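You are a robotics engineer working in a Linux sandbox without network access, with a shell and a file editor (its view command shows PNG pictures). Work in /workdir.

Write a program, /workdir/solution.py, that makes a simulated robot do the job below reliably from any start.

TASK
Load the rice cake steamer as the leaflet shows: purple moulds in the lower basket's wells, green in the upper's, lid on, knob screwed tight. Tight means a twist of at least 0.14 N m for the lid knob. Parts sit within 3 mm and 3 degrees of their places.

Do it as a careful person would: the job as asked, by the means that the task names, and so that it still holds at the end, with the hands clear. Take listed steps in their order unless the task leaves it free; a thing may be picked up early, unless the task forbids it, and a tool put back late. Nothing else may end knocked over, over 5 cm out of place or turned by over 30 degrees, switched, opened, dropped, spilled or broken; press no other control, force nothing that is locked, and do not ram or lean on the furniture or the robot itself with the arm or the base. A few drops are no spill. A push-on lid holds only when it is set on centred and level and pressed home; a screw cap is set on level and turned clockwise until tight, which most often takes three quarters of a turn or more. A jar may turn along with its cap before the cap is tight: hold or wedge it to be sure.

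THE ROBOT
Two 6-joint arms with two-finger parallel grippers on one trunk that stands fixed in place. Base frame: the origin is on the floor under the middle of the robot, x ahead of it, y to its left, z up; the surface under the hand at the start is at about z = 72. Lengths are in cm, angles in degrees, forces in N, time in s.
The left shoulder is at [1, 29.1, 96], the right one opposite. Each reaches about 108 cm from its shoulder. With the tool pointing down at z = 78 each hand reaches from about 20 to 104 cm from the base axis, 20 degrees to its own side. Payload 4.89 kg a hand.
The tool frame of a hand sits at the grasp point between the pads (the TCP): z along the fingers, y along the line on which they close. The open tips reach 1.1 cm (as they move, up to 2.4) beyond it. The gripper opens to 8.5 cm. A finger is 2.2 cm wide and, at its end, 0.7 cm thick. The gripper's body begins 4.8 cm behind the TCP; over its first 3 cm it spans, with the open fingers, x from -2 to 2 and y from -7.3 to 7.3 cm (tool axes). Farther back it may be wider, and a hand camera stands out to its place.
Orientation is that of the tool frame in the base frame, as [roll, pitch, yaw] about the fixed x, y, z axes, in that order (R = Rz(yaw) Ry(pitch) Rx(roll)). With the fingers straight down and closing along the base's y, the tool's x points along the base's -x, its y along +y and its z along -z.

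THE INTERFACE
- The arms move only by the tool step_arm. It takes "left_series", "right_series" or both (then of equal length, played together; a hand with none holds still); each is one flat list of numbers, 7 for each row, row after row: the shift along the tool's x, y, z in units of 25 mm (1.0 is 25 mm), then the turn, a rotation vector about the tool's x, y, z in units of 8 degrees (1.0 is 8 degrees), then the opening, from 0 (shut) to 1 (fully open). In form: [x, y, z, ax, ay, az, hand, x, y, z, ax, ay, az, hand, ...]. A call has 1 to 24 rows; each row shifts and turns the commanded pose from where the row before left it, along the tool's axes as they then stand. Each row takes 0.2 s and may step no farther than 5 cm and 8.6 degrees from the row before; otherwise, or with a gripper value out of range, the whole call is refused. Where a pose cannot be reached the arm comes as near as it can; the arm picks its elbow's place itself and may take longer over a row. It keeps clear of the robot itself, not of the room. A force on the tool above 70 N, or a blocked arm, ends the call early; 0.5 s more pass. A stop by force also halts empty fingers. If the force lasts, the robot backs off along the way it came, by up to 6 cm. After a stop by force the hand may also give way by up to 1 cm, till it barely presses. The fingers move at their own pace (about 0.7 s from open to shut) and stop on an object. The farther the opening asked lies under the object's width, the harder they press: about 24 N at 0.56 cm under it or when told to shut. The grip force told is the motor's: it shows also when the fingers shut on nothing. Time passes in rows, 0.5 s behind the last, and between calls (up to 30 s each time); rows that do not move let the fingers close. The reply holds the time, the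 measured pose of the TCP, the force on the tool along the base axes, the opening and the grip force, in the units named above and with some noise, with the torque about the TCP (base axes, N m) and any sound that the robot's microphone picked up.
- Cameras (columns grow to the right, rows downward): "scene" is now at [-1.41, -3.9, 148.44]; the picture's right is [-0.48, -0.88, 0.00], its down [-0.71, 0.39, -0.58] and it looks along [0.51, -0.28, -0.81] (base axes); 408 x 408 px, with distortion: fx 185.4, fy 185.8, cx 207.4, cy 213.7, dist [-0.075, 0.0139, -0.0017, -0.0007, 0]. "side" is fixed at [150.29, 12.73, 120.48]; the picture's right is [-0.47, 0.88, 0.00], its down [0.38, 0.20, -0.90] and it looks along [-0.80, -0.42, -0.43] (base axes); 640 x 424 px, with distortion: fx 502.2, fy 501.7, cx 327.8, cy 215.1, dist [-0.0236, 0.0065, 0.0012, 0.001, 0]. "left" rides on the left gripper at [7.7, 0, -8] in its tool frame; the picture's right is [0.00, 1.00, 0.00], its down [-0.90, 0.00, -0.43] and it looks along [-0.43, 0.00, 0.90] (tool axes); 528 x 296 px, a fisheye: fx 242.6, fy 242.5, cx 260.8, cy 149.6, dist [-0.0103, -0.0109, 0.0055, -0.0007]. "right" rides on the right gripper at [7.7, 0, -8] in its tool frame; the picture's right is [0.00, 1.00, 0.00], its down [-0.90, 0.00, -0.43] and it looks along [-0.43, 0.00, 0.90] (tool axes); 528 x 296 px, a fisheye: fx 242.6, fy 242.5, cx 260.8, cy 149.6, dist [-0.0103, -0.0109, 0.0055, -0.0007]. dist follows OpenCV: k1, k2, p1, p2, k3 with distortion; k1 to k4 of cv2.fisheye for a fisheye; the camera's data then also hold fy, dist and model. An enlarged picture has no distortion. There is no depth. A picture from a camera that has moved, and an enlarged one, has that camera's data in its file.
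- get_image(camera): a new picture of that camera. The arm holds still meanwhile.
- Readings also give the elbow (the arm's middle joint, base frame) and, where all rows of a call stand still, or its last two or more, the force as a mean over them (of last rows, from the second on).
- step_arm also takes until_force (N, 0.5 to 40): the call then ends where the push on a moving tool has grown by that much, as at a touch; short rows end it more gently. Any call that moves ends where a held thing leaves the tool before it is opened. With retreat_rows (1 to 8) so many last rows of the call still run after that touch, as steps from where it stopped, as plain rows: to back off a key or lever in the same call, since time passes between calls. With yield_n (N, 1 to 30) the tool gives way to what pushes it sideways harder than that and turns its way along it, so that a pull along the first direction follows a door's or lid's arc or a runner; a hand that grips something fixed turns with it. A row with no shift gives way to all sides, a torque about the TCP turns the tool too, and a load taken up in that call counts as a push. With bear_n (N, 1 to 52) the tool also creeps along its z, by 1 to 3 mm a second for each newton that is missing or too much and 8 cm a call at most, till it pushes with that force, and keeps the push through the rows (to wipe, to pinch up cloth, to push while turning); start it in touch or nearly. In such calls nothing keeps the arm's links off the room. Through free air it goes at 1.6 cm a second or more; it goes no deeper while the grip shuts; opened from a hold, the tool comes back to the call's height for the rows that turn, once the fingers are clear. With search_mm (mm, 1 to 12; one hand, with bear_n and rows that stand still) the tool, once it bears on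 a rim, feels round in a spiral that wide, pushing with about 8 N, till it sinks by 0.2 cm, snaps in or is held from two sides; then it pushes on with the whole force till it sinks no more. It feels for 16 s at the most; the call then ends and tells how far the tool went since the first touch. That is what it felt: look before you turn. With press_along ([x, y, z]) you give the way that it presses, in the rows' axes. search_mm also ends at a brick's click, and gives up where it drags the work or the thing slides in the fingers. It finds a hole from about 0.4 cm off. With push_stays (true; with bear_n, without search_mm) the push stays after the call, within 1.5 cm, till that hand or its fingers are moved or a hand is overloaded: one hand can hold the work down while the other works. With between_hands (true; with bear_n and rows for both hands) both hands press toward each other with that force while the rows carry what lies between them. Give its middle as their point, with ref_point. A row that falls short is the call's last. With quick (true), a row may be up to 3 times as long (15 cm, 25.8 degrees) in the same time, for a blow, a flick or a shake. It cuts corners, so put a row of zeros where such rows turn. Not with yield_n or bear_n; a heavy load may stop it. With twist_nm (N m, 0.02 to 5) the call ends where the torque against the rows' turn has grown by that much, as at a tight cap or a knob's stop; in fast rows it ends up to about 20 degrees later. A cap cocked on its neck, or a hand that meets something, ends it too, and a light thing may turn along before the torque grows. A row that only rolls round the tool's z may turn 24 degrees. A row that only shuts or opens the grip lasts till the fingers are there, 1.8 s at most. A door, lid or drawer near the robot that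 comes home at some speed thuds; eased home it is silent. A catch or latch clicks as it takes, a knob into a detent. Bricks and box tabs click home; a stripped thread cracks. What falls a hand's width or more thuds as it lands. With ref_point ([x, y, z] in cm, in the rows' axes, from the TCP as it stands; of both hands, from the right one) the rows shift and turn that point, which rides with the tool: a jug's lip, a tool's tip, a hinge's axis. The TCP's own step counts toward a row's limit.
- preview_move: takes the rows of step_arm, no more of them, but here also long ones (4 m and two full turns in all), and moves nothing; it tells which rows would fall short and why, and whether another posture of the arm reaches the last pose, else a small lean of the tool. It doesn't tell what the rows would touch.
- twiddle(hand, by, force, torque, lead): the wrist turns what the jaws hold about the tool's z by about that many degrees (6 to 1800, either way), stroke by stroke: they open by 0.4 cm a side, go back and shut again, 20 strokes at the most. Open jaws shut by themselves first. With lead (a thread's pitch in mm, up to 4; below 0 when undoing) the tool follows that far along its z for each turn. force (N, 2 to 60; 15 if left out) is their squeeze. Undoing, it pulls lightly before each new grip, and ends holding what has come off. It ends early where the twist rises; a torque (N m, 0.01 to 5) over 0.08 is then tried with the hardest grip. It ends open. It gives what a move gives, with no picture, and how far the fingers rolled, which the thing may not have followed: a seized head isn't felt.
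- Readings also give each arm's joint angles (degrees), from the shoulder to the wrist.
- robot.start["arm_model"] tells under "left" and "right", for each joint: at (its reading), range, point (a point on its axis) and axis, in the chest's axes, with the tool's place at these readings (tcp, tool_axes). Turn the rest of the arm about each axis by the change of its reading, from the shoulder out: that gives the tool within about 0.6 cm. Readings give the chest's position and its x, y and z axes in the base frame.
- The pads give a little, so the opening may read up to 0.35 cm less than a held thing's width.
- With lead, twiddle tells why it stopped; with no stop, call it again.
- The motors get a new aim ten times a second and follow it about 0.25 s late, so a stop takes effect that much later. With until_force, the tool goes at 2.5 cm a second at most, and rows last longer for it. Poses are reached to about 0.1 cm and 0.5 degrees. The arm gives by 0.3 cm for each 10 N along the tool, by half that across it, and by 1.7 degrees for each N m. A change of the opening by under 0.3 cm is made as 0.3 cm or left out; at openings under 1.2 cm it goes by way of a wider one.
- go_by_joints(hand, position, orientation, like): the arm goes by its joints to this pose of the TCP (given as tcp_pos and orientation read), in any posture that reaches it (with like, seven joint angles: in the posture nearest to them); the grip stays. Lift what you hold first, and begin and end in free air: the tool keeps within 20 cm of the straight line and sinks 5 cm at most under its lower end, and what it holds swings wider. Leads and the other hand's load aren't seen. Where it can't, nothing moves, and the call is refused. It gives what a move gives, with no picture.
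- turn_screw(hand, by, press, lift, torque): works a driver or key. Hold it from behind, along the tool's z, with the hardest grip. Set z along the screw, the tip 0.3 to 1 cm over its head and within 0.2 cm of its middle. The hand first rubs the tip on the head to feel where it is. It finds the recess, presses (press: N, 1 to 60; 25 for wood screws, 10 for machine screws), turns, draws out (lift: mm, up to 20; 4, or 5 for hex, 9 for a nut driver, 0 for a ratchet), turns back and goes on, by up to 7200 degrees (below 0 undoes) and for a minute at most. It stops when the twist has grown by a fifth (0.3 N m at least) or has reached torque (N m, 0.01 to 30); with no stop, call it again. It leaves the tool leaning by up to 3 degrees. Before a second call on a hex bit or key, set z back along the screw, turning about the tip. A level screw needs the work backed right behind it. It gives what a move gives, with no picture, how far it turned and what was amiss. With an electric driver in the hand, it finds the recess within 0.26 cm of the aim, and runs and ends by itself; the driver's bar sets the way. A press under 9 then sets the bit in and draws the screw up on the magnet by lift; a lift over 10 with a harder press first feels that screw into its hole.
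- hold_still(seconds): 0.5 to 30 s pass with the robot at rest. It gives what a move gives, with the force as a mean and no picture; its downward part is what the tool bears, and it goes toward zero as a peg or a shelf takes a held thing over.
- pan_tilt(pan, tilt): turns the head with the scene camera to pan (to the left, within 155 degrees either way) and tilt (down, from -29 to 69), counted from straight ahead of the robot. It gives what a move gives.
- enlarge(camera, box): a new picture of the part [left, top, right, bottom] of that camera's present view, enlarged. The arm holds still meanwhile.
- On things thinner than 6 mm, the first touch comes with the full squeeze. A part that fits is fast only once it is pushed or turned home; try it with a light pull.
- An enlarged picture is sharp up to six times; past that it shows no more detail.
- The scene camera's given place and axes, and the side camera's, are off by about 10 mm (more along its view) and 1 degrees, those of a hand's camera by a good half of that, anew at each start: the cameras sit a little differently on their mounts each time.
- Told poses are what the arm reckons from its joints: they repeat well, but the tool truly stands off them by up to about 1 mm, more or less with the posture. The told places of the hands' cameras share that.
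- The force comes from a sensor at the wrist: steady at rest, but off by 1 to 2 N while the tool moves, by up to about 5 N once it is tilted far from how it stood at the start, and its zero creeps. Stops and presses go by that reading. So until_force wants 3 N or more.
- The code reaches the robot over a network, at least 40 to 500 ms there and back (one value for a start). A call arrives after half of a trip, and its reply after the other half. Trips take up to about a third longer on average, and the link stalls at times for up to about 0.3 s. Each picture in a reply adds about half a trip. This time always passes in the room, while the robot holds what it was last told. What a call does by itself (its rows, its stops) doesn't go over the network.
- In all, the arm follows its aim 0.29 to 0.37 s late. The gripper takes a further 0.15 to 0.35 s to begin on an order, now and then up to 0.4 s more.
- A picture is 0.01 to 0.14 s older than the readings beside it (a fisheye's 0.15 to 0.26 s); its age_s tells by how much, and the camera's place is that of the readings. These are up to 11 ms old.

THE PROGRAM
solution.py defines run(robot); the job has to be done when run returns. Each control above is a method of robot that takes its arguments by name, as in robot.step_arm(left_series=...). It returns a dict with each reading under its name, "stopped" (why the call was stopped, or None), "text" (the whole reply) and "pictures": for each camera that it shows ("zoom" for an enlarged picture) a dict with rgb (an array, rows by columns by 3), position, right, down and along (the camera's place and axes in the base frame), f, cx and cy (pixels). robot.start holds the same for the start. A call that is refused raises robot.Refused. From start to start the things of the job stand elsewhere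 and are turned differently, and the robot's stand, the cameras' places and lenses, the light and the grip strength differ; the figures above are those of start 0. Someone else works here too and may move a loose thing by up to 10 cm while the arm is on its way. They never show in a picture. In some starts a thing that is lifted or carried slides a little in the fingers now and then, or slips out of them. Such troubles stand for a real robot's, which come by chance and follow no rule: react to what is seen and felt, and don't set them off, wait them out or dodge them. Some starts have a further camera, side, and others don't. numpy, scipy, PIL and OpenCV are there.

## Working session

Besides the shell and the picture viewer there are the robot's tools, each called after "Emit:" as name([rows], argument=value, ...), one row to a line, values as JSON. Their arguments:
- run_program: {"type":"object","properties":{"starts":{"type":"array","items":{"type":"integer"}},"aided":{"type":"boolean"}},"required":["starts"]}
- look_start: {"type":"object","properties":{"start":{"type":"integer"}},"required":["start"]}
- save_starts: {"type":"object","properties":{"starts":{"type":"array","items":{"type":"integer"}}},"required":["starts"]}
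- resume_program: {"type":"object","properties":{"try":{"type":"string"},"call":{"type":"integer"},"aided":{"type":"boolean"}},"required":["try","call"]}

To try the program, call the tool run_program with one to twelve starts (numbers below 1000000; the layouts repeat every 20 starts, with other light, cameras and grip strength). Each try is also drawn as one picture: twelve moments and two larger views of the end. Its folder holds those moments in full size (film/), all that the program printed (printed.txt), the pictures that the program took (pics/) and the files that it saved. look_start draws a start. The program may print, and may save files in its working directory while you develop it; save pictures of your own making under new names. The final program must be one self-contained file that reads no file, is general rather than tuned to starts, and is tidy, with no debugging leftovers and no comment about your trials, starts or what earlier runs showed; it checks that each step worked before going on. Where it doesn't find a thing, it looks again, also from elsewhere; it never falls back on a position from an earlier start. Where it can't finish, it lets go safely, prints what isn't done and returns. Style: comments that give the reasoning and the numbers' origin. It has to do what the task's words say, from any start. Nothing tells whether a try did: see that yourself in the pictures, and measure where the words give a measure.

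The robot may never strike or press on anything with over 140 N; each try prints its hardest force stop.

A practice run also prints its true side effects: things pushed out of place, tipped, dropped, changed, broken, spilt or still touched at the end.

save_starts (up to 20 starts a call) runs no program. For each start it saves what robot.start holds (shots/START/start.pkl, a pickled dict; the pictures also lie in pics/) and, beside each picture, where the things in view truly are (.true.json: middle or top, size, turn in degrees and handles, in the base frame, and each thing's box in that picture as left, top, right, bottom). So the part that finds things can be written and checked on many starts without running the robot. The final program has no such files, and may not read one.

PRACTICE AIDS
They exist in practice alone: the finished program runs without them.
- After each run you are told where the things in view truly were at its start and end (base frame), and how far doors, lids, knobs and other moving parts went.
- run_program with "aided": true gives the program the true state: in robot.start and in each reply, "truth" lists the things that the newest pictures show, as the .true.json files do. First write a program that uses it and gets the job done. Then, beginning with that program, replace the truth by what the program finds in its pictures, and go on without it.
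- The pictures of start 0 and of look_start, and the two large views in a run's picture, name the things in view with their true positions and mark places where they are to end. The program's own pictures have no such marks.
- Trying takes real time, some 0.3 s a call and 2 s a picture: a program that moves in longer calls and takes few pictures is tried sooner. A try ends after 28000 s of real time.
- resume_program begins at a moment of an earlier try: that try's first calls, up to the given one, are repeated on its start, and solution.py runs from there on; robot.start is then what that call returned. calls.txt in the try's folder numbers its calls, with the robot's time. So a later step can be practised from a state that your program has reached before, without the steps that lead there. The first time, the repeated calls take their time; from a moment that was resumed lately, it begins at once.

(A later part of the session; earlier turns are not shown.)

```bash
        arm, jaws = self.arm, JAWS[part.kind]
        grip = self.close_in(part, seat)
        tool, (height, way) = part.pose * grip, approach(part)
        part.tried.append(tool.R)
        self.check(arm.straight(tool.raised(height - 3.0, way)))
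        if part.kind == 'lid':
            # The stud is short: find the dome by touch, then give the pads 2 mm to close over it.
            touch = arm.feel(tool.raised(-1.0, way), 0.2)
            if touch is None or touch > 1.8:
                self.give_up_on(part, 'the lid was not felt where it was seen')
            arm.play([arm.aim.raised(0.2, way)] * 2)
        else:
            touch = arm.feel(tool, 0.5, 6.0)
            if touch is not None and touch > 0.3:
                self.give_up_on(part, f'the fingers met something above the {part}')
            self.check(arm.move([arm.aim]))
        # A fallen part may be caught off its widest place.
        fallen = part.kind not in LARGE and part.askew
        if abs(arm.grip(0.0 if fallen else jaws.shut) - jaws.held) > (1.2 if fallen else 0.25):
            self.give_up_on(part, f'the fingers missed the {part}')
        self.room.loose.remove(part)
        # Closing fingers draw a round part into their middle.
        in_hand = arm.pose.inverse() * part.pose
        in_hand.p[1] = grip.inverse().p[1]
        self.held, self.held_width = Part(part.kind, in_hand), arm.width
        self.check(self.back_off(4.5, 1.5))

    def measure_held(self):
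        """Correct the held part's pose in the hand, where it may have slid."""
        held = self.held
        view = self.look(self.arm.pose(held.points))
        guess = view.tool * held.pose
        if held.kind == 'basket':
            pose, holes, _ = fit_holes(view, guess, LOOSE)
            seen = len(holes) >= 30
        else:
            # Between the pads it can slide along them and swing about the line where they hold
            # it. One camera tells these apart poorly on a small part, so for those a plain slide
            # downward is believed unless the freer fit is clearly better.
            x, y, z = view.tool.R.T
            lever = np.cross(y, guess.p - guess(HEIGHT[held.kind] * UP)) * np.radians(1)
            freedom = np.array([np.r_[0.3 * x, 0, 0, 0], np.r_[0.05 * y, 0, 0, 0],
                                np.r_[0.3 * z, 0, 0, 0], 2.0 * np.r_[lever, y]])
            pose, support = fit_edges([view], held.kind, guess, freedom, 0.6)
            if held.kind not in LARGE:
                slid = fit_edges([view], held.kind, guess, DOWNWARD, 0.6)
                if slid[1] > 0.7 * support:
                    pose, support = slid
            seen = support > 0.4
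        if seen:
            held.pose = view.tool.inverse() * pose
        return seen

    def back_off(self, height, step=2.0):
        """Straight up, as far as the arm reaches."""
        arm = self.arm
        rise = next((dz for dz in np.arange(height, 0, -0.5) if posture(arm.aim.raised(dz))), 0.0)
        return arm.straight(arm.aim.raised(rise), step)

    def let_go(self, clear):
        """Open the fingers and lift them clear."""
        kind, self.held = self.held.kind, None
        self.arm.grip(JAWS[kind].release)
        self.back_off(clear)

    def spin_for(self, seat, hover):
        """The seat of a round part, turned so that the hand has most room there."""
        hand, solids = hand_balls(JAWS[self.held.kind].release), self.room.solids()
        grip = self.held.pose.inverse()

        def score(pose):
            tool = pose * grip
            gap = min(self.room.room_for(tool.raised(dz), hand, solids) for dz in (0, hover))
            return min(gap, 1.0) - 0.2 * self.turning_cost(tool) - 9 * (gap < 0)

        return max((upright(seat.p, yaw) for yaw in range(0, 360, 10)), key=score)

    def lower(self, tool, gap):
        """Lower the held part to a tool pose, gently over the last `gap` and 0.6 cm more.

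        Gives how far above that pose it was felt to land; None if it never did.
        """
        arm = self.arm
        self.check(arm.straight(tool.raised(arm.aim.p[2] - tool.p[2])))
        touch = None
        if arm.aim.p[2] > tool.p[2] + gap + 1.0:
            touch = arm.feel(tool.raised(gap + 0.7), 0.5, 6.0)
        if touch is None:
            touch = arm.feel(tool.raised(-0.6))
        self.check()
        return None if touch is None else arm.pose.p[2] - tool.p[2]

    def seats(self, seat, gap):
        """Lower the held part into a seat that it enters `gap` above home. True if it sits."""
        height = self.lower(seat * self.held.pose.inverse(), gap)
        # On a rim or a well's ring it would stop 0.5 cm higher or more.
        return height is not None and height < 0.3

    def resting_poses(self, spots):
        """Tool poses that bring the held part onto these spots, as upright as the hand can."""
        held, room = self.held, self.room
        hand, solids = hand_balls(JAWS[held.kind].release), room.solids()
        axis = held.pose.R[:, 2]
        wanted = np.degrees(np.arctan2(axis[0], -axis[2]))
        leans = dict.fromkeys(np.clip(wanted, -most, most) for most in (MOST_LEAN, 45, 35, 20))
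        for lean, spot in product(leans, spots):
            tools = [Pose(R=hand_axes(yaw, lean)) for yaw in range(0, 360, 20)]
            for tool in sorted(tools, key=self.turning_cost):
                points = tool(held.points)
                tool.p = spot - np.r_[tool(held.middle)[:2], points[:, 2].min()]
                # Fingers that reach past a tipped part come down first; it then drops a little.
                tips = tool(box_corners((-1.2, 1.2), (0,), (FINGERTIP,)))
                tool = tool.raised(max(room.table + 0.3 - tips[:, 2].min(), 0))
                if all(room.room_for(tool.raised(dz), hand, solids) > 0.3 for dz in (0, 4)):
                    yield tool
                    break

    def set_down(self, near, reach=(45, 85)):
        """Put the held part on a free spot of the table, at a distance from the arm's base."""
        held, room = self.held, self.room
        margin = 2.0 if held.kind in LARGE else 4.5     # a small part needs room for the fingers
        spots = sorted(room.free_spots(RADIUS[held.kind], margin), key=lambda spot: (
            not reach[0] < span(spot - ARM_BASE) < reach[1], span(spot - near)))
        for tool in islice(self.resting_poses(spots[:120:4]), 3):
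            self.travel(tool.raised(4.0))
            height = self.lower(tool, 1.0)
            if height is None or height < 1.5:          # more than any slide in the fingers
                self.lost.append(Part(held.kind, self.arm.pose * held.pose))
                return self.let_go(6.0)
            self.check(self.back_off(4.0))
        raise Trouble(f'there is no place to set the {held} down')

    def take(self, kind, seat=None):
        """Pick up a part of this kind; a small one that has fallen is first stood on the table."""
        for _ in range(4):
            part = self.find(kind)
            if kind in LARGE or self.room.stands(part):
                return self.pick(part, seat)
            self.pick(part)
            self.set_down(part.middle)
        raise Trouble(f'the {name(kind)} could not be stood up')

    def clear_hand(self):
        """After trouble: put down what is held, or open the fingers, and lift the hand."""
        if self.held:
            self.check(self.back_off(5.0))
            self.set_down(self.arm.aim.p)
        else:
            self.arm.grip(max(self.arm.width + 1.2, 2.0))
            self.back_off(8.0)
E
cat > src/f_job.py <<'E'


# ---------------------------------------------------------------------------------------------
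# The leaflet's steps

TRIES = 6
STROKE = 280.0          # of the 350 degrees that the last joint can turn
TIGHT = 0.21            # N m: half as much again as the 0.14 asked for
KNOB_SINKS = 1.05       # from the stud's top to where the knob's foot meets the dome


class Job(Handler):
    def __init__(self, robot):
        super().__init__(robot)
        self.steps = [('the lower basket', self.add_cover, 'basket'),
                      ('the purple moulds', self.fill, 'purple'),
                      ('the upper basket', self.add_cover, 'basket'),
                      ('the green moulds', self.fill, 'green'),
                      ('the lid', self.add_cover, 'lid'),
                      ('the knob', self.add_knob)]

    def persist(self, step, *arguments):
        """Try a step till it works; after trouble, the hand is cleared first."""
        for attempt in range(1, TRIES + 1):
            try:
                if attempt > 1:
                    self.clear_hand()
                return step(*arguments)
            except Trouble as trouble:
                if attempt == TRIES:
                    raise Failure(trouble) from trouble
                print(f'Trying again: {trouble}.')

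    def fetch_lid(self):
        """Bring the lid nearer if the forearm could not get down to it over the full stack."""
        room, lid = self.room, self.find('lid')
        room.stack.append(Part('basket', self.cover_seat().raised(1.0)))
        grip = self.choose_grip(lid)
        room.stack.pop()
        if grip is None:
            self.pick(lid)
            # Within 97 cm of the arm's base the lid needs so little lean that the wrist stays high.
            self.set_down(lid.pose.p, reach=(45, 97))

    def place_cover(self, kind):
        part = self.find(kind)
        # A cover that has fallen on or against the stack hides it, and may have pushed it.
        hidden = not self.room.stands(part)
        if not hidden:
            view = self.locate_stack()
            if self.top().kind == 'pot':    # its rim is a poorer mark than steam holes: look twice
                first = self.top().pose
                self.locate_stack([view])
                second = self.top().pose
                if span(second.p - first.p) < 0.4:
                    self.shift_stack(between(first, second, 9.0, count=2)[0])
        self.pick(part, self.cover_seat() if kind == 'basket' else None)
        for attempt in range(3):
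            if attempt:
                self.check(self.back_off(3.0))
            if attempt or hidden:
                self.locate_stack()
            seat = self.spin_for(self.cover_seat(), 4.0) if kind == 'lid' else self.cover_seat()
            self.travel((seat * self.held.pose.inverse()).raised(NESTING + 2.5))
            if self.measure_held() and self.seats(seat, NESTING):
                break
        else:
            raise Trouble(f'the {part} does not sit')
        cover = Part(kind, seat)
        self.room.stack.append(cover)
        self.let_go(6.0)
        self.room.stack.pop()
        self.lost.append(cover)         # until it has been seen in its place
        pose = self.refit(self.look_at(seat(HEIGHT[kind] * UP), 20), cover)
        if pose is None or span(pose.p - seat.p) > 0.4 or abs(wrap(pose.yaw - seat.yaw)) > 2.0:
            raise Trouble(f'the {part} is not in its place')
        self.lost.remove(cover)
        self.room.stack.append(Part(kind, pose))

    def add_cover(self, kind):
        """Set a basket or the lid on the stack."""
        if kind == 'basket' and self.top().kind == 'basket':
            self.persist(self.fetch_lid)
        self.persist(self.place_cover, kind)

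    def place_mould(self, colour, well):
        self.take(colour)
        basket = self.top()
        for _ in range(4):
            seat = self.spin_for(Pose(basket.pose(well)), 6.0)
            self.travel((seat * self.held.pose.inverse()).raised(HEIGHT['basket'] + 1.5))
            pose = self.refit(self.look(), basket)
            if pose is None or span(pose.p - basket.pose.p) > 1.0:
                self.locate_stack()
                continue
            self.shift_stack(pose)
            seat = Pose(basket.pose(well), seat.R)
            if self.measure_held() and self.seats(seat, WELL_DEPTH):
                self.room.stack.append(Part(colour, seat))
                return self.let_go(7.0)
            self.check(self.back_off(5.0))
        raise Trouble(f'the {self.held} does not sit')

    def check_wells(self, colour):
        """Look into the basket from two sides. Moulds that do not sit are to be taken out again."""
        basket, views = self.top(), []
        self.locate_stack()
        for _ in range(2):
            view = self.look_at(basket.middle, 21, 20, views, 7.5)
            pose = self.refit(view, basket)
            if pose is None:
                raise Trouble('the basket was not seen')
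            # Seen against the basket, the moulds are free of the arm's own error.
            view.camera = basket.pose * pose.inverse() * view.camera
            views.append(view)
        for mould in [part for part in self.room.stack if part.kind == colour]:
            pose, support = fit_edges(views, colour, mould.pose, LOOSE)
            if support < 0.4 or pose.tilt > 6 or np.linalg.norm(pose.p - mould.pose.p) > 0.45:
                print(f'A {mould} does not sit in its well.')
                self.room.stack.remove(mould)
                self.lost.append(mould)

    def empty_wells(self, colour):
        moulds = [part for part in self.room.stack if part.kind == colour]
        return [well for well in WELLS
                if all(span(mould.pose.p - self.top().pose(well)) > 2 for mould in moulds)]

    def fill(self, colour):
        for _ in range(3):
            for well in self.empty_wells(colour):
                self.persist(self.place_mould, colour, well)
            self.persist(self.check_wells, colour)
            if not self.empty_wells(colour):
                return
        raise Failure(f'not every {name(colour)} sits in its well')

    def wound_back(self, stud):
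        """The hand's yaw from which a stroke uses the middle of the last joint's range."""
        return bearing(stud - ARM_BASE) - 12 + STROKE / 2

    def start_knob(self):
        """Set the knob on the stud and give it its first stroke. Gives the stud's top."""
        arm = self.arm
        self.find('knob')
        self.locate_stack()
        self.take('knob')
        stud = self.top().pose(HEIGHT['lid'] * UP)
        across = hand_axes(self.wound_back(stud))[:, 1]
        seat = upright(stud, bearing(across) - bearing(self.held.pose.R[1]))
        self.travel((seat * self.held.pose.inverse()).raised(1.5))
        self.measure_held()
        height = self.lower(seat * self.held.pose.inverse(), 0.3)
        if height is None or height > 0.5:
            raise Trouble('the stud was not felt under the knob')
        # The hand may lean, so it goes round the stud and presses straight down.
        on_stud = Pose(stud).inverse() * arm.aim
        poses = [upright(stud, -angle) * on_stud for angle in np.arange(8, STROKE + 1, 8)]
        down = [float(v) for v in -UP @ arm.aim.R]
        self.check(arm.play(poses, bear_n=8, twist_nm=0.1, press_along=down))
        self.held = None
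        return stud

    def screw_down(self, stud):
        """Turn the knob on till it is tight. Pressing on it keeps the lid from turning along."""
        arm = self.arm
        grip = Pose(stud + 2.5 * UP, hand_axes(self.wound_back(stud)))
        for _ in range(9):      # four turns take it home, that is five strokes
            arm.grip(JAWS['knob'].release)
            arm.move([arm.aim])
            self.check(arm.move(between(arm.aim, grip, 1.0, long_way=True)))
            if abs(arm.grip(0.0) - JAWS['knob'].held) > 0.3:
                self.lost.append(Part('knob', Pose(stud)))
                raise Trouble('the knob has not stayed on the stud')
            zero = arm.read('torque')[2]
            poses = [grip * upright((0, 0, 0), angle) for angle in np.arange(14, STROKE + 1, 14)]
            if arm.play(poses, bear_n=8, twist_nm=0.1):
                break
        for _ in range(12):
            arm.play([arm.aim * upright((0, 0, 0), 4)] * 3, bear_n=10)
            twist = abs(arm.read('torque')[2] - zero)
            if twist > TIGHT:
                return twist
        raise Trouble('the knob does not get tight')

    def fit_knob(self):
        stud = self.start_knob()
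        twist = self.screw_down(stud)
        self.arm.grip(JAWS['knob'].open)
        self.arm.move([self.arm.aim])
        home = Part('knob', Pose(stud - KNOB_SINKS * UP))
        self.room.stack.append(home)
        self.back_off(8.0)
        self.locate_stack()
        view = self.look_at(home.middle, 16, 45, size=3.0)
        pose, support = fit_edges([view], 'knob', home.pose, DOWNWARD)
        print(f'The knob is tight at {twist:.2f} N m.', pose.p - home.pose.p, support)

    def add_knob(self):
        self.persist(self.fit_knob)

    def do(self):
        self.persist(self.park_left_arm)
        self.persist(self.survey)
        while self.steps:
            _, step, *arguments = self.steps[0]
            step(*arguments)
            self.steps.pop(0)

    def withdraw(self):
        """Put down whatever is held, and leave the hand high above the table."""
        if self.held:
            try:
                self.clear_hand()
            except Trouble:
                if self.held:       # no free spot: lower it till it rests on what is under it
                    self.arm.feel(self.arm.aim.raised(self.room.table - self.arm.aim.p[2]), 0.3)
                    self.let_go(8.0)
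        self.back_off(max(SURVEY_HEIGHT - self.arm.aim.p[2], 0))


def run(robot):
    job = Job(robot)
    try:
        job.do()
        print('The steamer is loaded and closed.')
    except (Failure, robot.Refused) as failure:
        print(f'Stopped: {failure}. Not done: {", ".join(step[0] for step in job.steps)}.')
    job.withdraw()
E
python3 - <<'E'
def sub(f,a,b):
    s=open(f).read();assert s.count(a)==1,(f,a,s.count(a));open(f,'w').write(s.replace(a,b))
A='src/a_base.py';B='src/b_vision.py';C='src/c_arm.py'
sub(A,'''    """A step has not worked."""
''','''    """A step has not worked, and is worth another look and another try."""


class Failure(Exception):
    """The job cannot be finished."""
''')
sub(A,"from itertools import product","from itertools import islice, product")
sub(A,"LEAFLET_WIDTH, LEAFLET_DEPTH, LEAFLET_HEIGHT, LEAFLET_LEAN = 42.0, 19.3, 26.5, 27.0\n","LEAFLET_WIDTH, LEAFLET_DEPTH, LEAFLET_HEIGHT = 42.0, 19.3, 26.5\nLEAFLET_SETBACK = 13.5      # of its top edge behind its foot edge\n")
sub(C,"lean = np.radians(LEAFLET_LEAN)","lean = np.arctan2(LEAFLET_SETBACK, LEAFLET_HEIGHT)")
sub(B,'''        axes = np.column_stack([picture['right'], picture['down'], picture['along']])
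        self.told = Pose(picture['position'], Rotation.from_matrix(axes).as_matrix())
        self.tool = tool
''','''        self.told, self.tool = camera_pose(picture), tool
''')
sub(B,'''class View:''','''def camera_pose(picture):
    axes = np.column_stack([picture['right'], picture['down'], picture['along']])
    return Pose(picture['position'], Rotation.from_matrix(axes).as_matrix())


class View:''')
sub(B,'''    def pixels(self''','''    def reveal(self, cue, least, points):
        """Within the hull of some points, take back in what exceeds a level of a cue."""
        inside = np.zeros_like(self.hidden)
        cv2.fillConvexPoly(inside, cv2.convexHull(np.int32(self.pixels(points))), 1)
        self.hidden[(inside > 0) & (self.cues[cue] > least)] = 0

    def pixels(self''')
sub(B,'''LOOSE = np.diag([5.0, 5.0, 5.0, 20.0, 20.0, 0])[:5]
''','''LOOSE = np.diag([5.0, 5.0, 5.0, 20.0, 20.0, 0])[:5]
DOWNWARD = np.diag([0.02, 0.02, 1.0, 0, 0, 0])[:3]
KNOB_BLACK = -2.05
''')
sub(C,'''    def play(self''','''    @property
    def width(self):
        return float(self.read('gripper_width'))

    def play(self''')
sub(C,"        return float(self.read('gripper_width'))\n\n\n# ---","        return self.width\n\n\n# ---")
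sub(C,"min(self.read('gripper_width'), FULL_OPENING)","min(self.width, FULL_OPENING)")
sub(C,"        self.opening = opening\n","        self.opening = min(opening, FULL_OPENING)\n")
sub(C,'''    def solids(self, skip=()):''','''    def stands(self, part):
        """Is it upright on the table?"""
        return not part.askew and abs(part.pose.p[2] - self.table) < 0.1

    def solids(self, skip=()):''')
sub(C,"long_way=False, turn_step=8.0):","long_way=False, count=1):")
sub(C,"at most `step` and `turn_step` apart.","at most `step` and 8 degrees apart.")
sub(C,"/ turn_step, 1)))","/ 8, count)))")
sub('src/d_scout.py',"SURVEY_HEIGHT = 108.0 ","SWEEPS = (0, 9, -7)             # sideways offsets of the lines from which the table is searched\nSURVEY_HEIGHT = 108.0 ")
E
cat > src/z_debug.py <<'E'


# ==== development only ====
import pickle, traceback, sys, os
np.set_printoptions(precision=2, suppress=True, linewidth=170)
DROP = {}   #DROP
_KIND = {'steamer pot': 'pot', 'steamer basket': 'basket', 'steamer lid': 'lid', 'lid knob': 'knob', 'purple cake mould': 'purple', 'green cake mould': 'green'}
_LOG, _NOTES, _S = [], [], {'truth': None, 'n': 0, 't': 0, 'drops': 0}
def _note(*a): _NOTES.append(f"[{_S['n']} t{_S['t']:.0f}] " + ' '.join(str(x) for x in a))
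class _Spy:
    def __init__(s, robot): s._r = robot; s.start = robot.start; s.Refused = robot.Refused
    def __getattr__(s, name):
        f = getattr(s._r, name)
        def g(**k):
            r = f(**k); _S['n'] += 1; _S['t'] = r.get('t', _S['t'])
            if name == 'enlarge': _S['truth'] = r.get('truth'); _S['pic'] = r['pictures']['zoom']
            extra = [l for l in r['text'].split('\n') if ('sound' in l.lower() or 'hear' in l.lower())]
            if r.get('stopped') and 'as much as was asked' not in r['stopped'] or extra: _note('STOP', (r.get('stopped') or '')[:80], extra, r.get('right_tcp_pos'), r.get('right_gripper_width'))
            return r
        return g
def _err(kind, pose):
    T = [t for t in _S['truth'] or [] if _KIND.get(t['name']) == kind]
    if not T: return ''
    c = pose(HEIGHT[kind] / 2 * UP); t = min(T, key=lambda t: np.linalg.norm(t['centre'] - c))
    return f"err {c - t['centre']} tilt {pose.tilt:.1f}/{t['tilt']}" + (f" yaw {wrap(pose.yaw - t['yaw']):.1f}" if kind in PANS else '')
def _wrap(name, after):
    f = getattr(Job, name)
    def g(self, *a, **k):
        r = f(self, *a, **k); after(self, r, *a); return r
    setattr(Job, name, g)
def _look(self, v, *a):
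    st = [f.name for f in traceback.extract_stack() if f.name not in ('g', '_look', 'look_at')]
    _LOG.append(dict(n=_S['n'], pic={k: x for k, x in _S['pic'].items() if k != 'rgb'}, p=v.tool.p, R=v.tool.R, w=self.arm.width, truth=_S['truth'], tag='/'.join(st[-2:]),
        mount=(self.mount.p, self.mount.R), table=self.room.table, held=self.held and (self.held.kind, self.held.pose.p, self.held.pose.R), leaflet=self.room.leaflet and (self.room.leaflet.p, self.room.leaflet.R), ground=self.room.ground,
        parts=[(q.kind, q.pose.p, q.pose.R, q in self.room.stack) for q in self.room.loose + self.room.stack]))
_wrap('look', _look)
_wrap('refit', lambda s, r, v, p: (p.kind in LARGE or not r) and _note('refit', p.kind, r and _err(p.kind, r)))
_wrap('measure_held', lambda s, r: _note('held', s.held.kind, r, s.held.pose.p, round(180 - s.held.pose.tilt, 1), _err(s.held.kind, s.arm.pose * s.held.pose)))
_wrap('pick', lambda s, r, p, *a: _note('picked', p.kind, p.pose.p, _err(p.kind, p.pose), s.held.pose.p, round(180 - s.held.pose.tilt, 1), s.arm.width))
_wrap('lower', lambda s, r, tool, gap: _note('lowered', r and round(r, 2), s.arm.pose.p - tool.p, s.arm.read('force')))
_wrap('track_down', lambda s, r, l: _note('tracked', l.kind, l.middle, '->', [(p.middle, _err(p.kind, p.pose), round(getattr(p, 'misfit', -1), 2)) for p in s.room.loose[-1:] if p.kind == l.kind]))
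_wrap('screw_down', lambda s, r, stud: _note('screwed', r, s.arm.pose.p - stud, s.arm.read('torque')))
_wrap('survey', lambda s, r: _note('survey', s.mount.p, turn_vector(s.mount.R), round(s.room.table, 2), ''.join(sorted(p.kind[0] for p in s.room.loose)), s.room.leaflet.p))
_travel = Job.travel
def _dropping_travel(self, goal):
    rng = _S['rng']
    st = [f.name for f in traceback.extract_stack()]
    if self.held and 'set_down' not in st and not self.lost and _S.get('last') != (self.held.kind, len(self.room.stack)) and rng.random() < DROP.get(self.held.kind, 0):
        _S['last'] = (self.held.kind, len(self.room.stack))
        way = self.room.route(self.arm.aim, goal, self.hand(), self.held.pose); k = rng.integers(1, len(way) + 1); arm = self.arm
        tip = rng.choice(DROP.get('tip', [0])) if self.held.kind not in LARGE else 0
        arm.play(way[:max(k - 2, 0)]) if k > 2 else None
        if tip:
            arm.play(way[max(k - 2, 0):k]); g = arm.aim * Pose(R=turn([0, tip, 0])); g = g.raised(2.0)
            if self.room.room_for(g, self.hand(), self.room.solids()) > 1: arm.straight(g)
            arm.grip(self.held_width + 1.5)
        else:
            arm.opening = self.held_width + 2.0; arm.play(way[max(k - 2, 0):k + 1])
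        arm.move([arm.aim] * 3); _note('DROPPED', self.held.kind, k, len(way), tip, (arm.pose * self.held.pose).p); self.back_off(5); arm.grip(0); self.check()
    return _travel(self, goal)
Job.travel = _dropping_travel
_print = print
def print(*a): _note('PRINT', *a); _print(*a) if not DROP or not str(a[0]).startswith('Trying') else None
_run = run
def run(robot):
    _S['rng'] = np.random.default_rng(int(abs(sum(robot.start['right_tcp_pos']) * 100)) + DROP.get('seed', 0))
    try: _run(_Spy(robot))
    except Exception: _note(traceback.format_exc()); _print(traceback.format_exc()[-600:])
    finally:
        pickle.dump(_LOG, open('log.pkl', 'wb')); open('notes.txt', 'w').write('\n'.join(_NOTES) + '\n')
E
dev/build.sh && python3 -m pyflakes solution.py 2>/dev/null | head; cd dev; cat > t14.py <<'E'
from off import *
L=load('019_start1')
for l in L:
    if l['n']==106:
        v=view(l);k,p,R,_=[q for q in l['parts'] if q[0]=='lid'][0];r=fit_edges([v],'lid',Pose(p,R),reach=1.5);print(r[0].p,r[1])
class R: start=pickle.load(open(f'../shots/1/start.pkl','rb'))
J=Job(R);room=J.room;l=L[22];room.leaflet=upright([72,-44.2,72],0)
for k,p,Rm,st in l['parts']: (room.stack if st else room.loose).append(Part(k,Pose(p,Rm)))
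room.ground = cv2.convexHull(np.float32(np.vstack([part.points[:, :2] for part in room.loose + room.stack])))[:, 0]
m=J.find('green');t=time.time();g=J.choose_grip(m);print(time.time()-t);room.loose.remove(m);J.held=Part('green',g.inverse());J.held_width=3.8
J.arm.aim=(m.pose*g).raised(4.5);seat=J.spin_for(Pose(J.top().pose(WELLS[0])),6);t=time.time()
w=room.route(J.arm.aim,(seat*g).raised(6.3),J.hand(),J.held.pose);print(time.time()-t,J.arm.aim.p,[p.p.round(1).tolist() for p in w])
for lean in (12,-40,80,-130):
    J.held=Part('green',Pose([0,0,1],hand_axes(0,lean)).inverse());t=time.time();tool=next(J.resting_poses(list(room.free_spots(1.95,4.5))[:120:4]));print(lean,(tool*J.held.pose).tilt,tool.p,time.time()-t)
E
python3 t14.py
```

```text
1832 ../solution.py
[109.27 -19.84  72.05] 0.6458333333333334
0.031272172927856445
0.09650683403015137 [ 78.02 -19.18  80.5 ] [[78.0, -19.2, 83.3], [77.2, -21.7, 86.1], [76.3, -24.3, 88.9], [75.5, -26.9, 88.9], [74.6, -29.5, 87.5], [73.8, -32.0, 87.5], [72.9, -34.6, 87.5], [72.1, -37.2, 87.4]]
12 24.000000000000004 [ 35.45 -23.01  74.9 ] 0.009378433227539062
-40 80.0 [ 35.55 -23.56  74.91] 0.00899195671081543
80 135.0 [ 35.27 -23.35  74.66] 0.012434244155883789
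-130 175.0 [ 35.49 -23.21  74.85] 0.20369172096252441
```

```bash
cd /workdir && wc -l src/*.py && ls runs | tail -12 && ls dev && cat dev/build.sh
```

```text
  236 src/a_base.py
  424 src/b_vision.py
  267 src/c_arm.py
  351 src/d_scout.py
  256 src/e_handler.py
  228 src/f_job.py
   70 src/z_debug.py
 1832 total
015_start3
016_start3
017_start7
018_start0
019_start0
019_start1
019_start10
019_start2
019_start3
019_start4
019_start7
019_start9
_all.py
build.sh
cal0.pkl
cal0.py
e1.py
e2.py
e3.py
e4.py
e5.py
e6.py
e7.py
exlib.py
geo.py
hp.py
m0.pkl
mont.py
off.py
st.py
t1.py
t10.py
t11.py
t12.py
t13.py
t14.py
t2.py
t3.py
t4.py
t5.py
t6.py
t7.py
t8.py
t9.py
#!/bin/bash
# build.sh [final]
cd /workdir/src
if [ "$1" = final ]; then cat [a-y]_*.py > ../solution.py; else cat [a-z]_*.py > ../solution.py; fi
python3 -c "import ast;ast.parse(open('/workdir/solution.py').read())" && wc -l ../solution.py
```

```bash
cd /workdir && cat src/e_handler.py
```

```text
# ---------------------------------------------------------------------------------------------
# Taking and setting down

# opening before the grip, opening asked for the grip, width when held, opening to let go
Jaws = namedtuple('Jaws', 'open shut held release')
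MOULD_JAWS = Jaws(5.0, 3.2, 3.8, 4.6)       # 0.6 cm under its width is a firm grip, about 24 N
JAWS = {'basket': Jaws(2.6, 0.0, 0.4, 2.0), 'lid': Jaws(2.0, 0.0, 0.58, 2.0),
        'knob': Jaws(4.6, 0.0, 3.23, 4.4), 'purple': MOULD_JAWS, 'green': MOULD_JAWS}
MOST_LEAN = 55      # beyond that the gripper's body meets the table before the fingers do


def grips(part, floor):
    """Ways to hold a part, as (cost, tool pose in the part's frame)."""
    if part.kind == 'basket':
        # Pinch the wall 0.5 cm under the rim, clear of the handles, with the camera on either side.
        for angle, side in product(range(0, 360, 10), (90, -90)):
            if 35 < angle % 180 < 145:
                place = (PAN_RADIUS - PAN_WALL / 2) * heading(angle) + (HEIGHT['basket'] - 0.5) * UP
                yield 0.0, Pose(place, hand_axes(angle + side))
    elif part.kind == 'lid':
        # Only the stud can be gripped: the fingers' lowest corner goes down to its root. The lid
        # may lie beyond the reach of a plumb hand.
        for lean, yaw in product(range(0, -MOST_LEAN, -4), range(0, 360, 10)):
            axes = hand_axes(yaw, lean)
            yield -lean / 6, Pose(DOME_TOP * UP - axes @ (1.1 * np.sign(lean), 0, FINGERTIP), axes)
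    else:
        # Pads 1.25 cm down a mould's side hold its rim well and clear the wells' rings. On the
        # knob they cover the head and stay above the shank. A lean gets the hand round the stack,
        # close to the arm's base, and at a part that has fallen over.
        widest, depth = (2.0, 1.65) if part.kind == 'knob' else (2.8, 1.15)
        most = 180 if part.askew else 30
        for lean, yaw in product(range(-most, most + 1, 6), range(0, 360, 15)):
            axes = hand_axes(yaw, lean)
            tool = part.pose * Pose(widest * UP - depth * axes[:, 2], axes)
            if tool.tilt > 180 - MOST_LEAN and abs(tool.R[2, 1]) < 0.2:
                tips = tool(box_corners((-1.1, 1.1), (-2.5, 2.5), (FINGERTIP,)))
                lift = max(floor + 0.25 - tips[:, 2].min(), 0)
                yield abs(lean) / 6 + 12 * lift, part.pose.inverse() * tool.raised(lift)


def approach(part):
    """From where a part is approached: the direction, and the distance of the last look.

    From there the camera sees it past the fingers and nearly plumb.
    """
    return 5.0 if part.kind == 'lid' else 8.0, part.pose.R[:, 2] if part.kind in LARGE else UP


class Handler(Scout):
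    """Picks parts up and sets them down."""

    def choose_grip(self, part, seat=None):
        """The grip with most room and least lean, or None. With a seat, it has to suit that too."""
        room, top = self.room, self.top()
        hand, solids = hand_balls(JAWS[part.kind].open), room.solids(skip=[part])
        inside = span(part.middle - top.pose.p) < PAN_RADIUS
        floor = top.pose.p[2] + FLOOR + WELL_DEPTH if inside else room.table
        best, best_score = None, -np.inf
        for cost, grip in sorted(grips(part, floor), key=lambda choice: choice[0]):
            if 1.5 - cost < best_score:
                break
            tool = part.pose * grip
            tools = [tool, tool.raised(*approach(part))]
            if seat:
                tools += [seat * grip, (seat * grip).raised(4.0)]
            gap = min(room.room_for(pose, hand, solids) for pose in tools)
            score = min(gap, 1.5) - cost - 0.3 * self.turning_cost(tool)
            score -= sum(1 for axes in part.tried if axes[:, 0] @ tool.R[:, 0] > 0.8)
            if gap > 0.2 and score > best_score:
                best, best_score = grip, score
        return best

    def give_up_on(self, part, reason):
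        """The part is not as it was thought to be: it has to be looked for anew."""
        self.room.loose.remove(part)
        self.lost.append(part)
        raise Trouble(reason)

    def close_in(self, part, seat):
        """Hover over a part and measure it from there. Gives a grip that has room."""
        room = self.room
        self.arm.opening = JAWS[part.kind].open
        for _ in range(3):
            grip = self.choose_grip(part, seat)
            if grip is None:
                self.give_up_on(part, f'there is no room to grip the {part}')
            hover = (part.pose * grip).raised(*approach(part))
            self.travel(hover)
            if part.kind not in LARGE and not room.stands(part):
                return grip     # it has only just been measured, from three sides
            view = self.look(part.pose(hull(part.kind) * (1 if part.kind in LARGE else (3, 3, 1))))
            pose = self.refit(view, part)
            if pose is None:
                self.give_up_on(part, f'the {part} is not where it was')
            part.pose, part.weight = pose, 9.0
            if room.stands(part):
                self.update_room(view)
            change = hover.inverse() * (pose * grip).raised(*approach(part))
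            if (np.linalg.norm(change.p) < 2.0 and np.linalg.norm(turn_vector(change.R)) < 10
                    and room.room_for(pose * grip, self.hand(), room.solids(skip=[part])) > 0.1):
                return grip
        raise Trouble(f'things keep moving round the {part}')

    def pick(self, part, seat=None):
        arm, jaws = self.arm, JAWS[part.kind]
        grip = self.close_in(part, seat)
        tool, (height, way) = part.pose * grip, approach(part)
        part.tried.append(tool.R)
        self.check(arm.straight(tool.raised(height - 3.0, way)))
        if part.kind == 'lid':
            # The stud is short: find the dome by touch, then give the pads 2 mm to close over it.
            touch = arm.feel(tool.raised(-1.0, way), 0.2)
            if touch is None or touch > 1.8:
                self.give_up_on(part, 'the lid was not felt where it was seen')
            arm.play([arm.aim.raised(0.2, way)] * 2)
        else:
            touch = arm.feel(tool, 0.5, 6.0)
            if touch is not None and touch > 0.3:
                self.give_up_on(part, f'the fingers met something above the {part}')
            self.check(arm.move([arm.aim]))
        # A fallen part may be caught off its widest place.
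        fallen = part.kind not in LARGE and part.askew
        if abs(arm.grip(0.0 if fallen else jaws.shut) - jaws.held) > (1.2 if fallen else 0.25):
            self.give_up_on(part, f'the fingers missed the {part}')
        self.room.loose.remove(part)
        # Closing fingers draw a round part into their middle.
        in_hand = arm.pose.inverse() * part.pose
        in_hand.p[1] = grip.inverse().p[1]
        self.held, self.held_width = Part(part.kind, in_hand), arm.width
        self.check(self.back_off(4.5, 1.5))

    def measure_held(self):
        """Correct the held part's pose in the hand, where it may have slid."""
        held = self.held
        view = self.look(self.arm.pose(held.points))
        guess = view.tool * held.pose
        if held.kind == 'basket':
            pose, holes, _ = fit_holes(view, guess, LOOSE)
            seen = len(holes) >= 30
        else:
            # Between the pads it can slide along them and swing about the line where they hold
            # it. One camera tells these apart poorly on a small part, so for those a plain slide
            # downward is believed unless the freer fit is clearly better.
            x, y, z = view.tool.R.T
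            lever = np.cross(y, guess.p - guess(HEIGHT[held.kind] * UP)) * np.radians(1)
            freedom = np.array([np.r_[0.3 * x, 0, 0, 0], np.r_[0.05 * y, 0, 0, 0],
                                np.r_[0.3 * z, 0, 0, 0], 2.0 * np.r_[lever, y]])
            pose, support = fit_edges([view], held.kind, guess, freedom, 0.6)
            if held.kind not in LARGE:
                slid = fit_edges([view], held.kind, guess, DOWNWARD, 0.6)
                if slid[1] > 0.7 * support:
                    pose, support = slid
            seen = support > 0.4
        if seen:
            held.pose = view.tool.inverse() * pose
        return seen

    def back_off(self, height, step=2.0):
        """Straight up, as far as the arm reaches."""
        arm = self.arm
        rise = next((dz for dz in np.arange(height, 0, -0.5) if posture(arm.aim.raised(dz))), 0.0)
        return arm.straight(arm.aim.raised(rise), step)

    def let_go(self, clear):
        """Open the fingers and lift them clear."""
        kind, self.held = self.held.kind, None
        self.arm.grip(JAWS[kind].release)
        self.back_off(clear)

    def spin_for(self, seat, hover):
        """The seat of a round part, turned so that the hand has most room there."""
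        hand, solids = hand_balls(JAWS[self.held.kind].release), self.room.solids()
        grip = self.held.pose.inverse()

        def score(pose):
            tool = pose * grip
            gap = min(self.room.room_for(tool.raised(dz), hand, solids) for dz in (0, hover))
            return min(gap, 1.0) - 0.2 * self.turning_cost(tool) - 9 * (gap < 0)

        return max((upright(seat.p, yaw) for yaw in range(0, 360, 10)), key=score)

    def lower(self, tool, gap):
        """Lower the held part to a tool pose, gently over the last `gap` and 0.6 cm more.

        Gives how far above that pose it was felt to land; None if it never did.
        """
        arm = self.arm
        self.check(arm.straight(tool.raised(arm.aim.p[2] - tool.p[2])))
        touch = None
        if arm.aim.p[2] > tool.p[2] + gap + 1.0:
            touch = arm.feel(tool.raised(gap + 0.7), 0.5, 6.0)
        if touch is None:
            touch = arm.feel(tool.raised(-0.6))
        self.check()
        return None if touch is None else arm.pose.p[2] - tool.p[2]

    def seats(self, seat, gap):
        """Lower the held part into a seat that it enters `gap` above home. True if it sits."""
        height = self.lower(seat * self.held.pose.inverse(), gap)
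        # On a rim or a well's ring it would stop 0.5 cm higher or more.
        return height is not None and height < 0.3

    def resting_poses(self, spots):
        """Tool poses that bring the held part onto these spots, as upright as the hand can."""
        held, room = self.held, self.room
        hand, solids = hand_balls(JAWS[held.kind].release), room.solids()
        axis = held.pose.R[:, 2]
        wanted = np.degrees(np.arctan2(axis[0], -axis[2]))
        leans = dict.fromkeys(np.clip(wanted, -most, most) for most in (MOST_LEAN, 45, 35, 20))
        for lean, spot in product(leans, spots):
            tools = [Pose(R=hand_axes(yaw, lean)) for yaw in range(0, 360, 20)]
            for tool in sorted(tools, key=self.turning_cost):
                points = tool(held.points)
                tool.p = spot - np.r_[tool(held.middle)[:2], points[:, 2].min()]
                # Fingers that reach past a tipped part come down first; it then drops a little.
                tips = tool(box_corners((-1.2, 1.2), (0,), (FINGERTIP,)))
                tool = tool.raised(max(room.table + 0.3 - tips[:, 2].min(), 0))
                if all(room.room_for(tool.raised(dz), hand, solids) > 0.3 for dz in (0, 4)):
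                    yield tool
                    break

    def set_down(self, near, reach=(45, 85)):
        """Put the held part on a free spot of the table, at a distance from the arm's base."""
        held, room = self.held, self.room
        margin = 2.0 if held.kind in LARGE else 4.5     # a small part needs room for the fingers
        spots = sorted(room.free_spots(RADIUS[held.kind], margin), key=lambda spot: (
            not reach[0] < span(spot - ARM_BASE) < reach[1], span(spot - near)))
        for tool in islice(self.resting_poses(spots[:120:4]), 3):
            self.travel(tool.raised(4.0))
            height = self.lower(tool, 1.0)
            if height is None or height < 1.5:          # more than any slide in the fingers
                self.lost.append(Part(held.kind, self.arm.pose * held.pose))
                return self.let_go(6.0)
            self.check(self.back_off(4.0))
        raise Trouble(f'there is no place to set the {held} down')

    def take(self, kind, seat=None):
        """Pick up a part of this kind; a small one that has fallen is first stood on the table."""
        for _ in range(4):
            part = self.find(kind)
            if kind in LARGE or self.room.stands(part):
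                return self.pick(part, seat)
            self.pick(part)
            self.set_down(part.middle)
        raise Trouble(f'the {name(kind)} could not be stood up')

    def clear_hand(self):
        """After trouble: put down what is held, or open the fingers, and lift the hand."""
        if self.held:
            self.check(self.back_off(5.0))
            self.set_down(self.arm.aim.p)
        else:
            self.arm.grip(max(self.arm.width + 1.2, 2.0))
            self.back_off(8.0)
```

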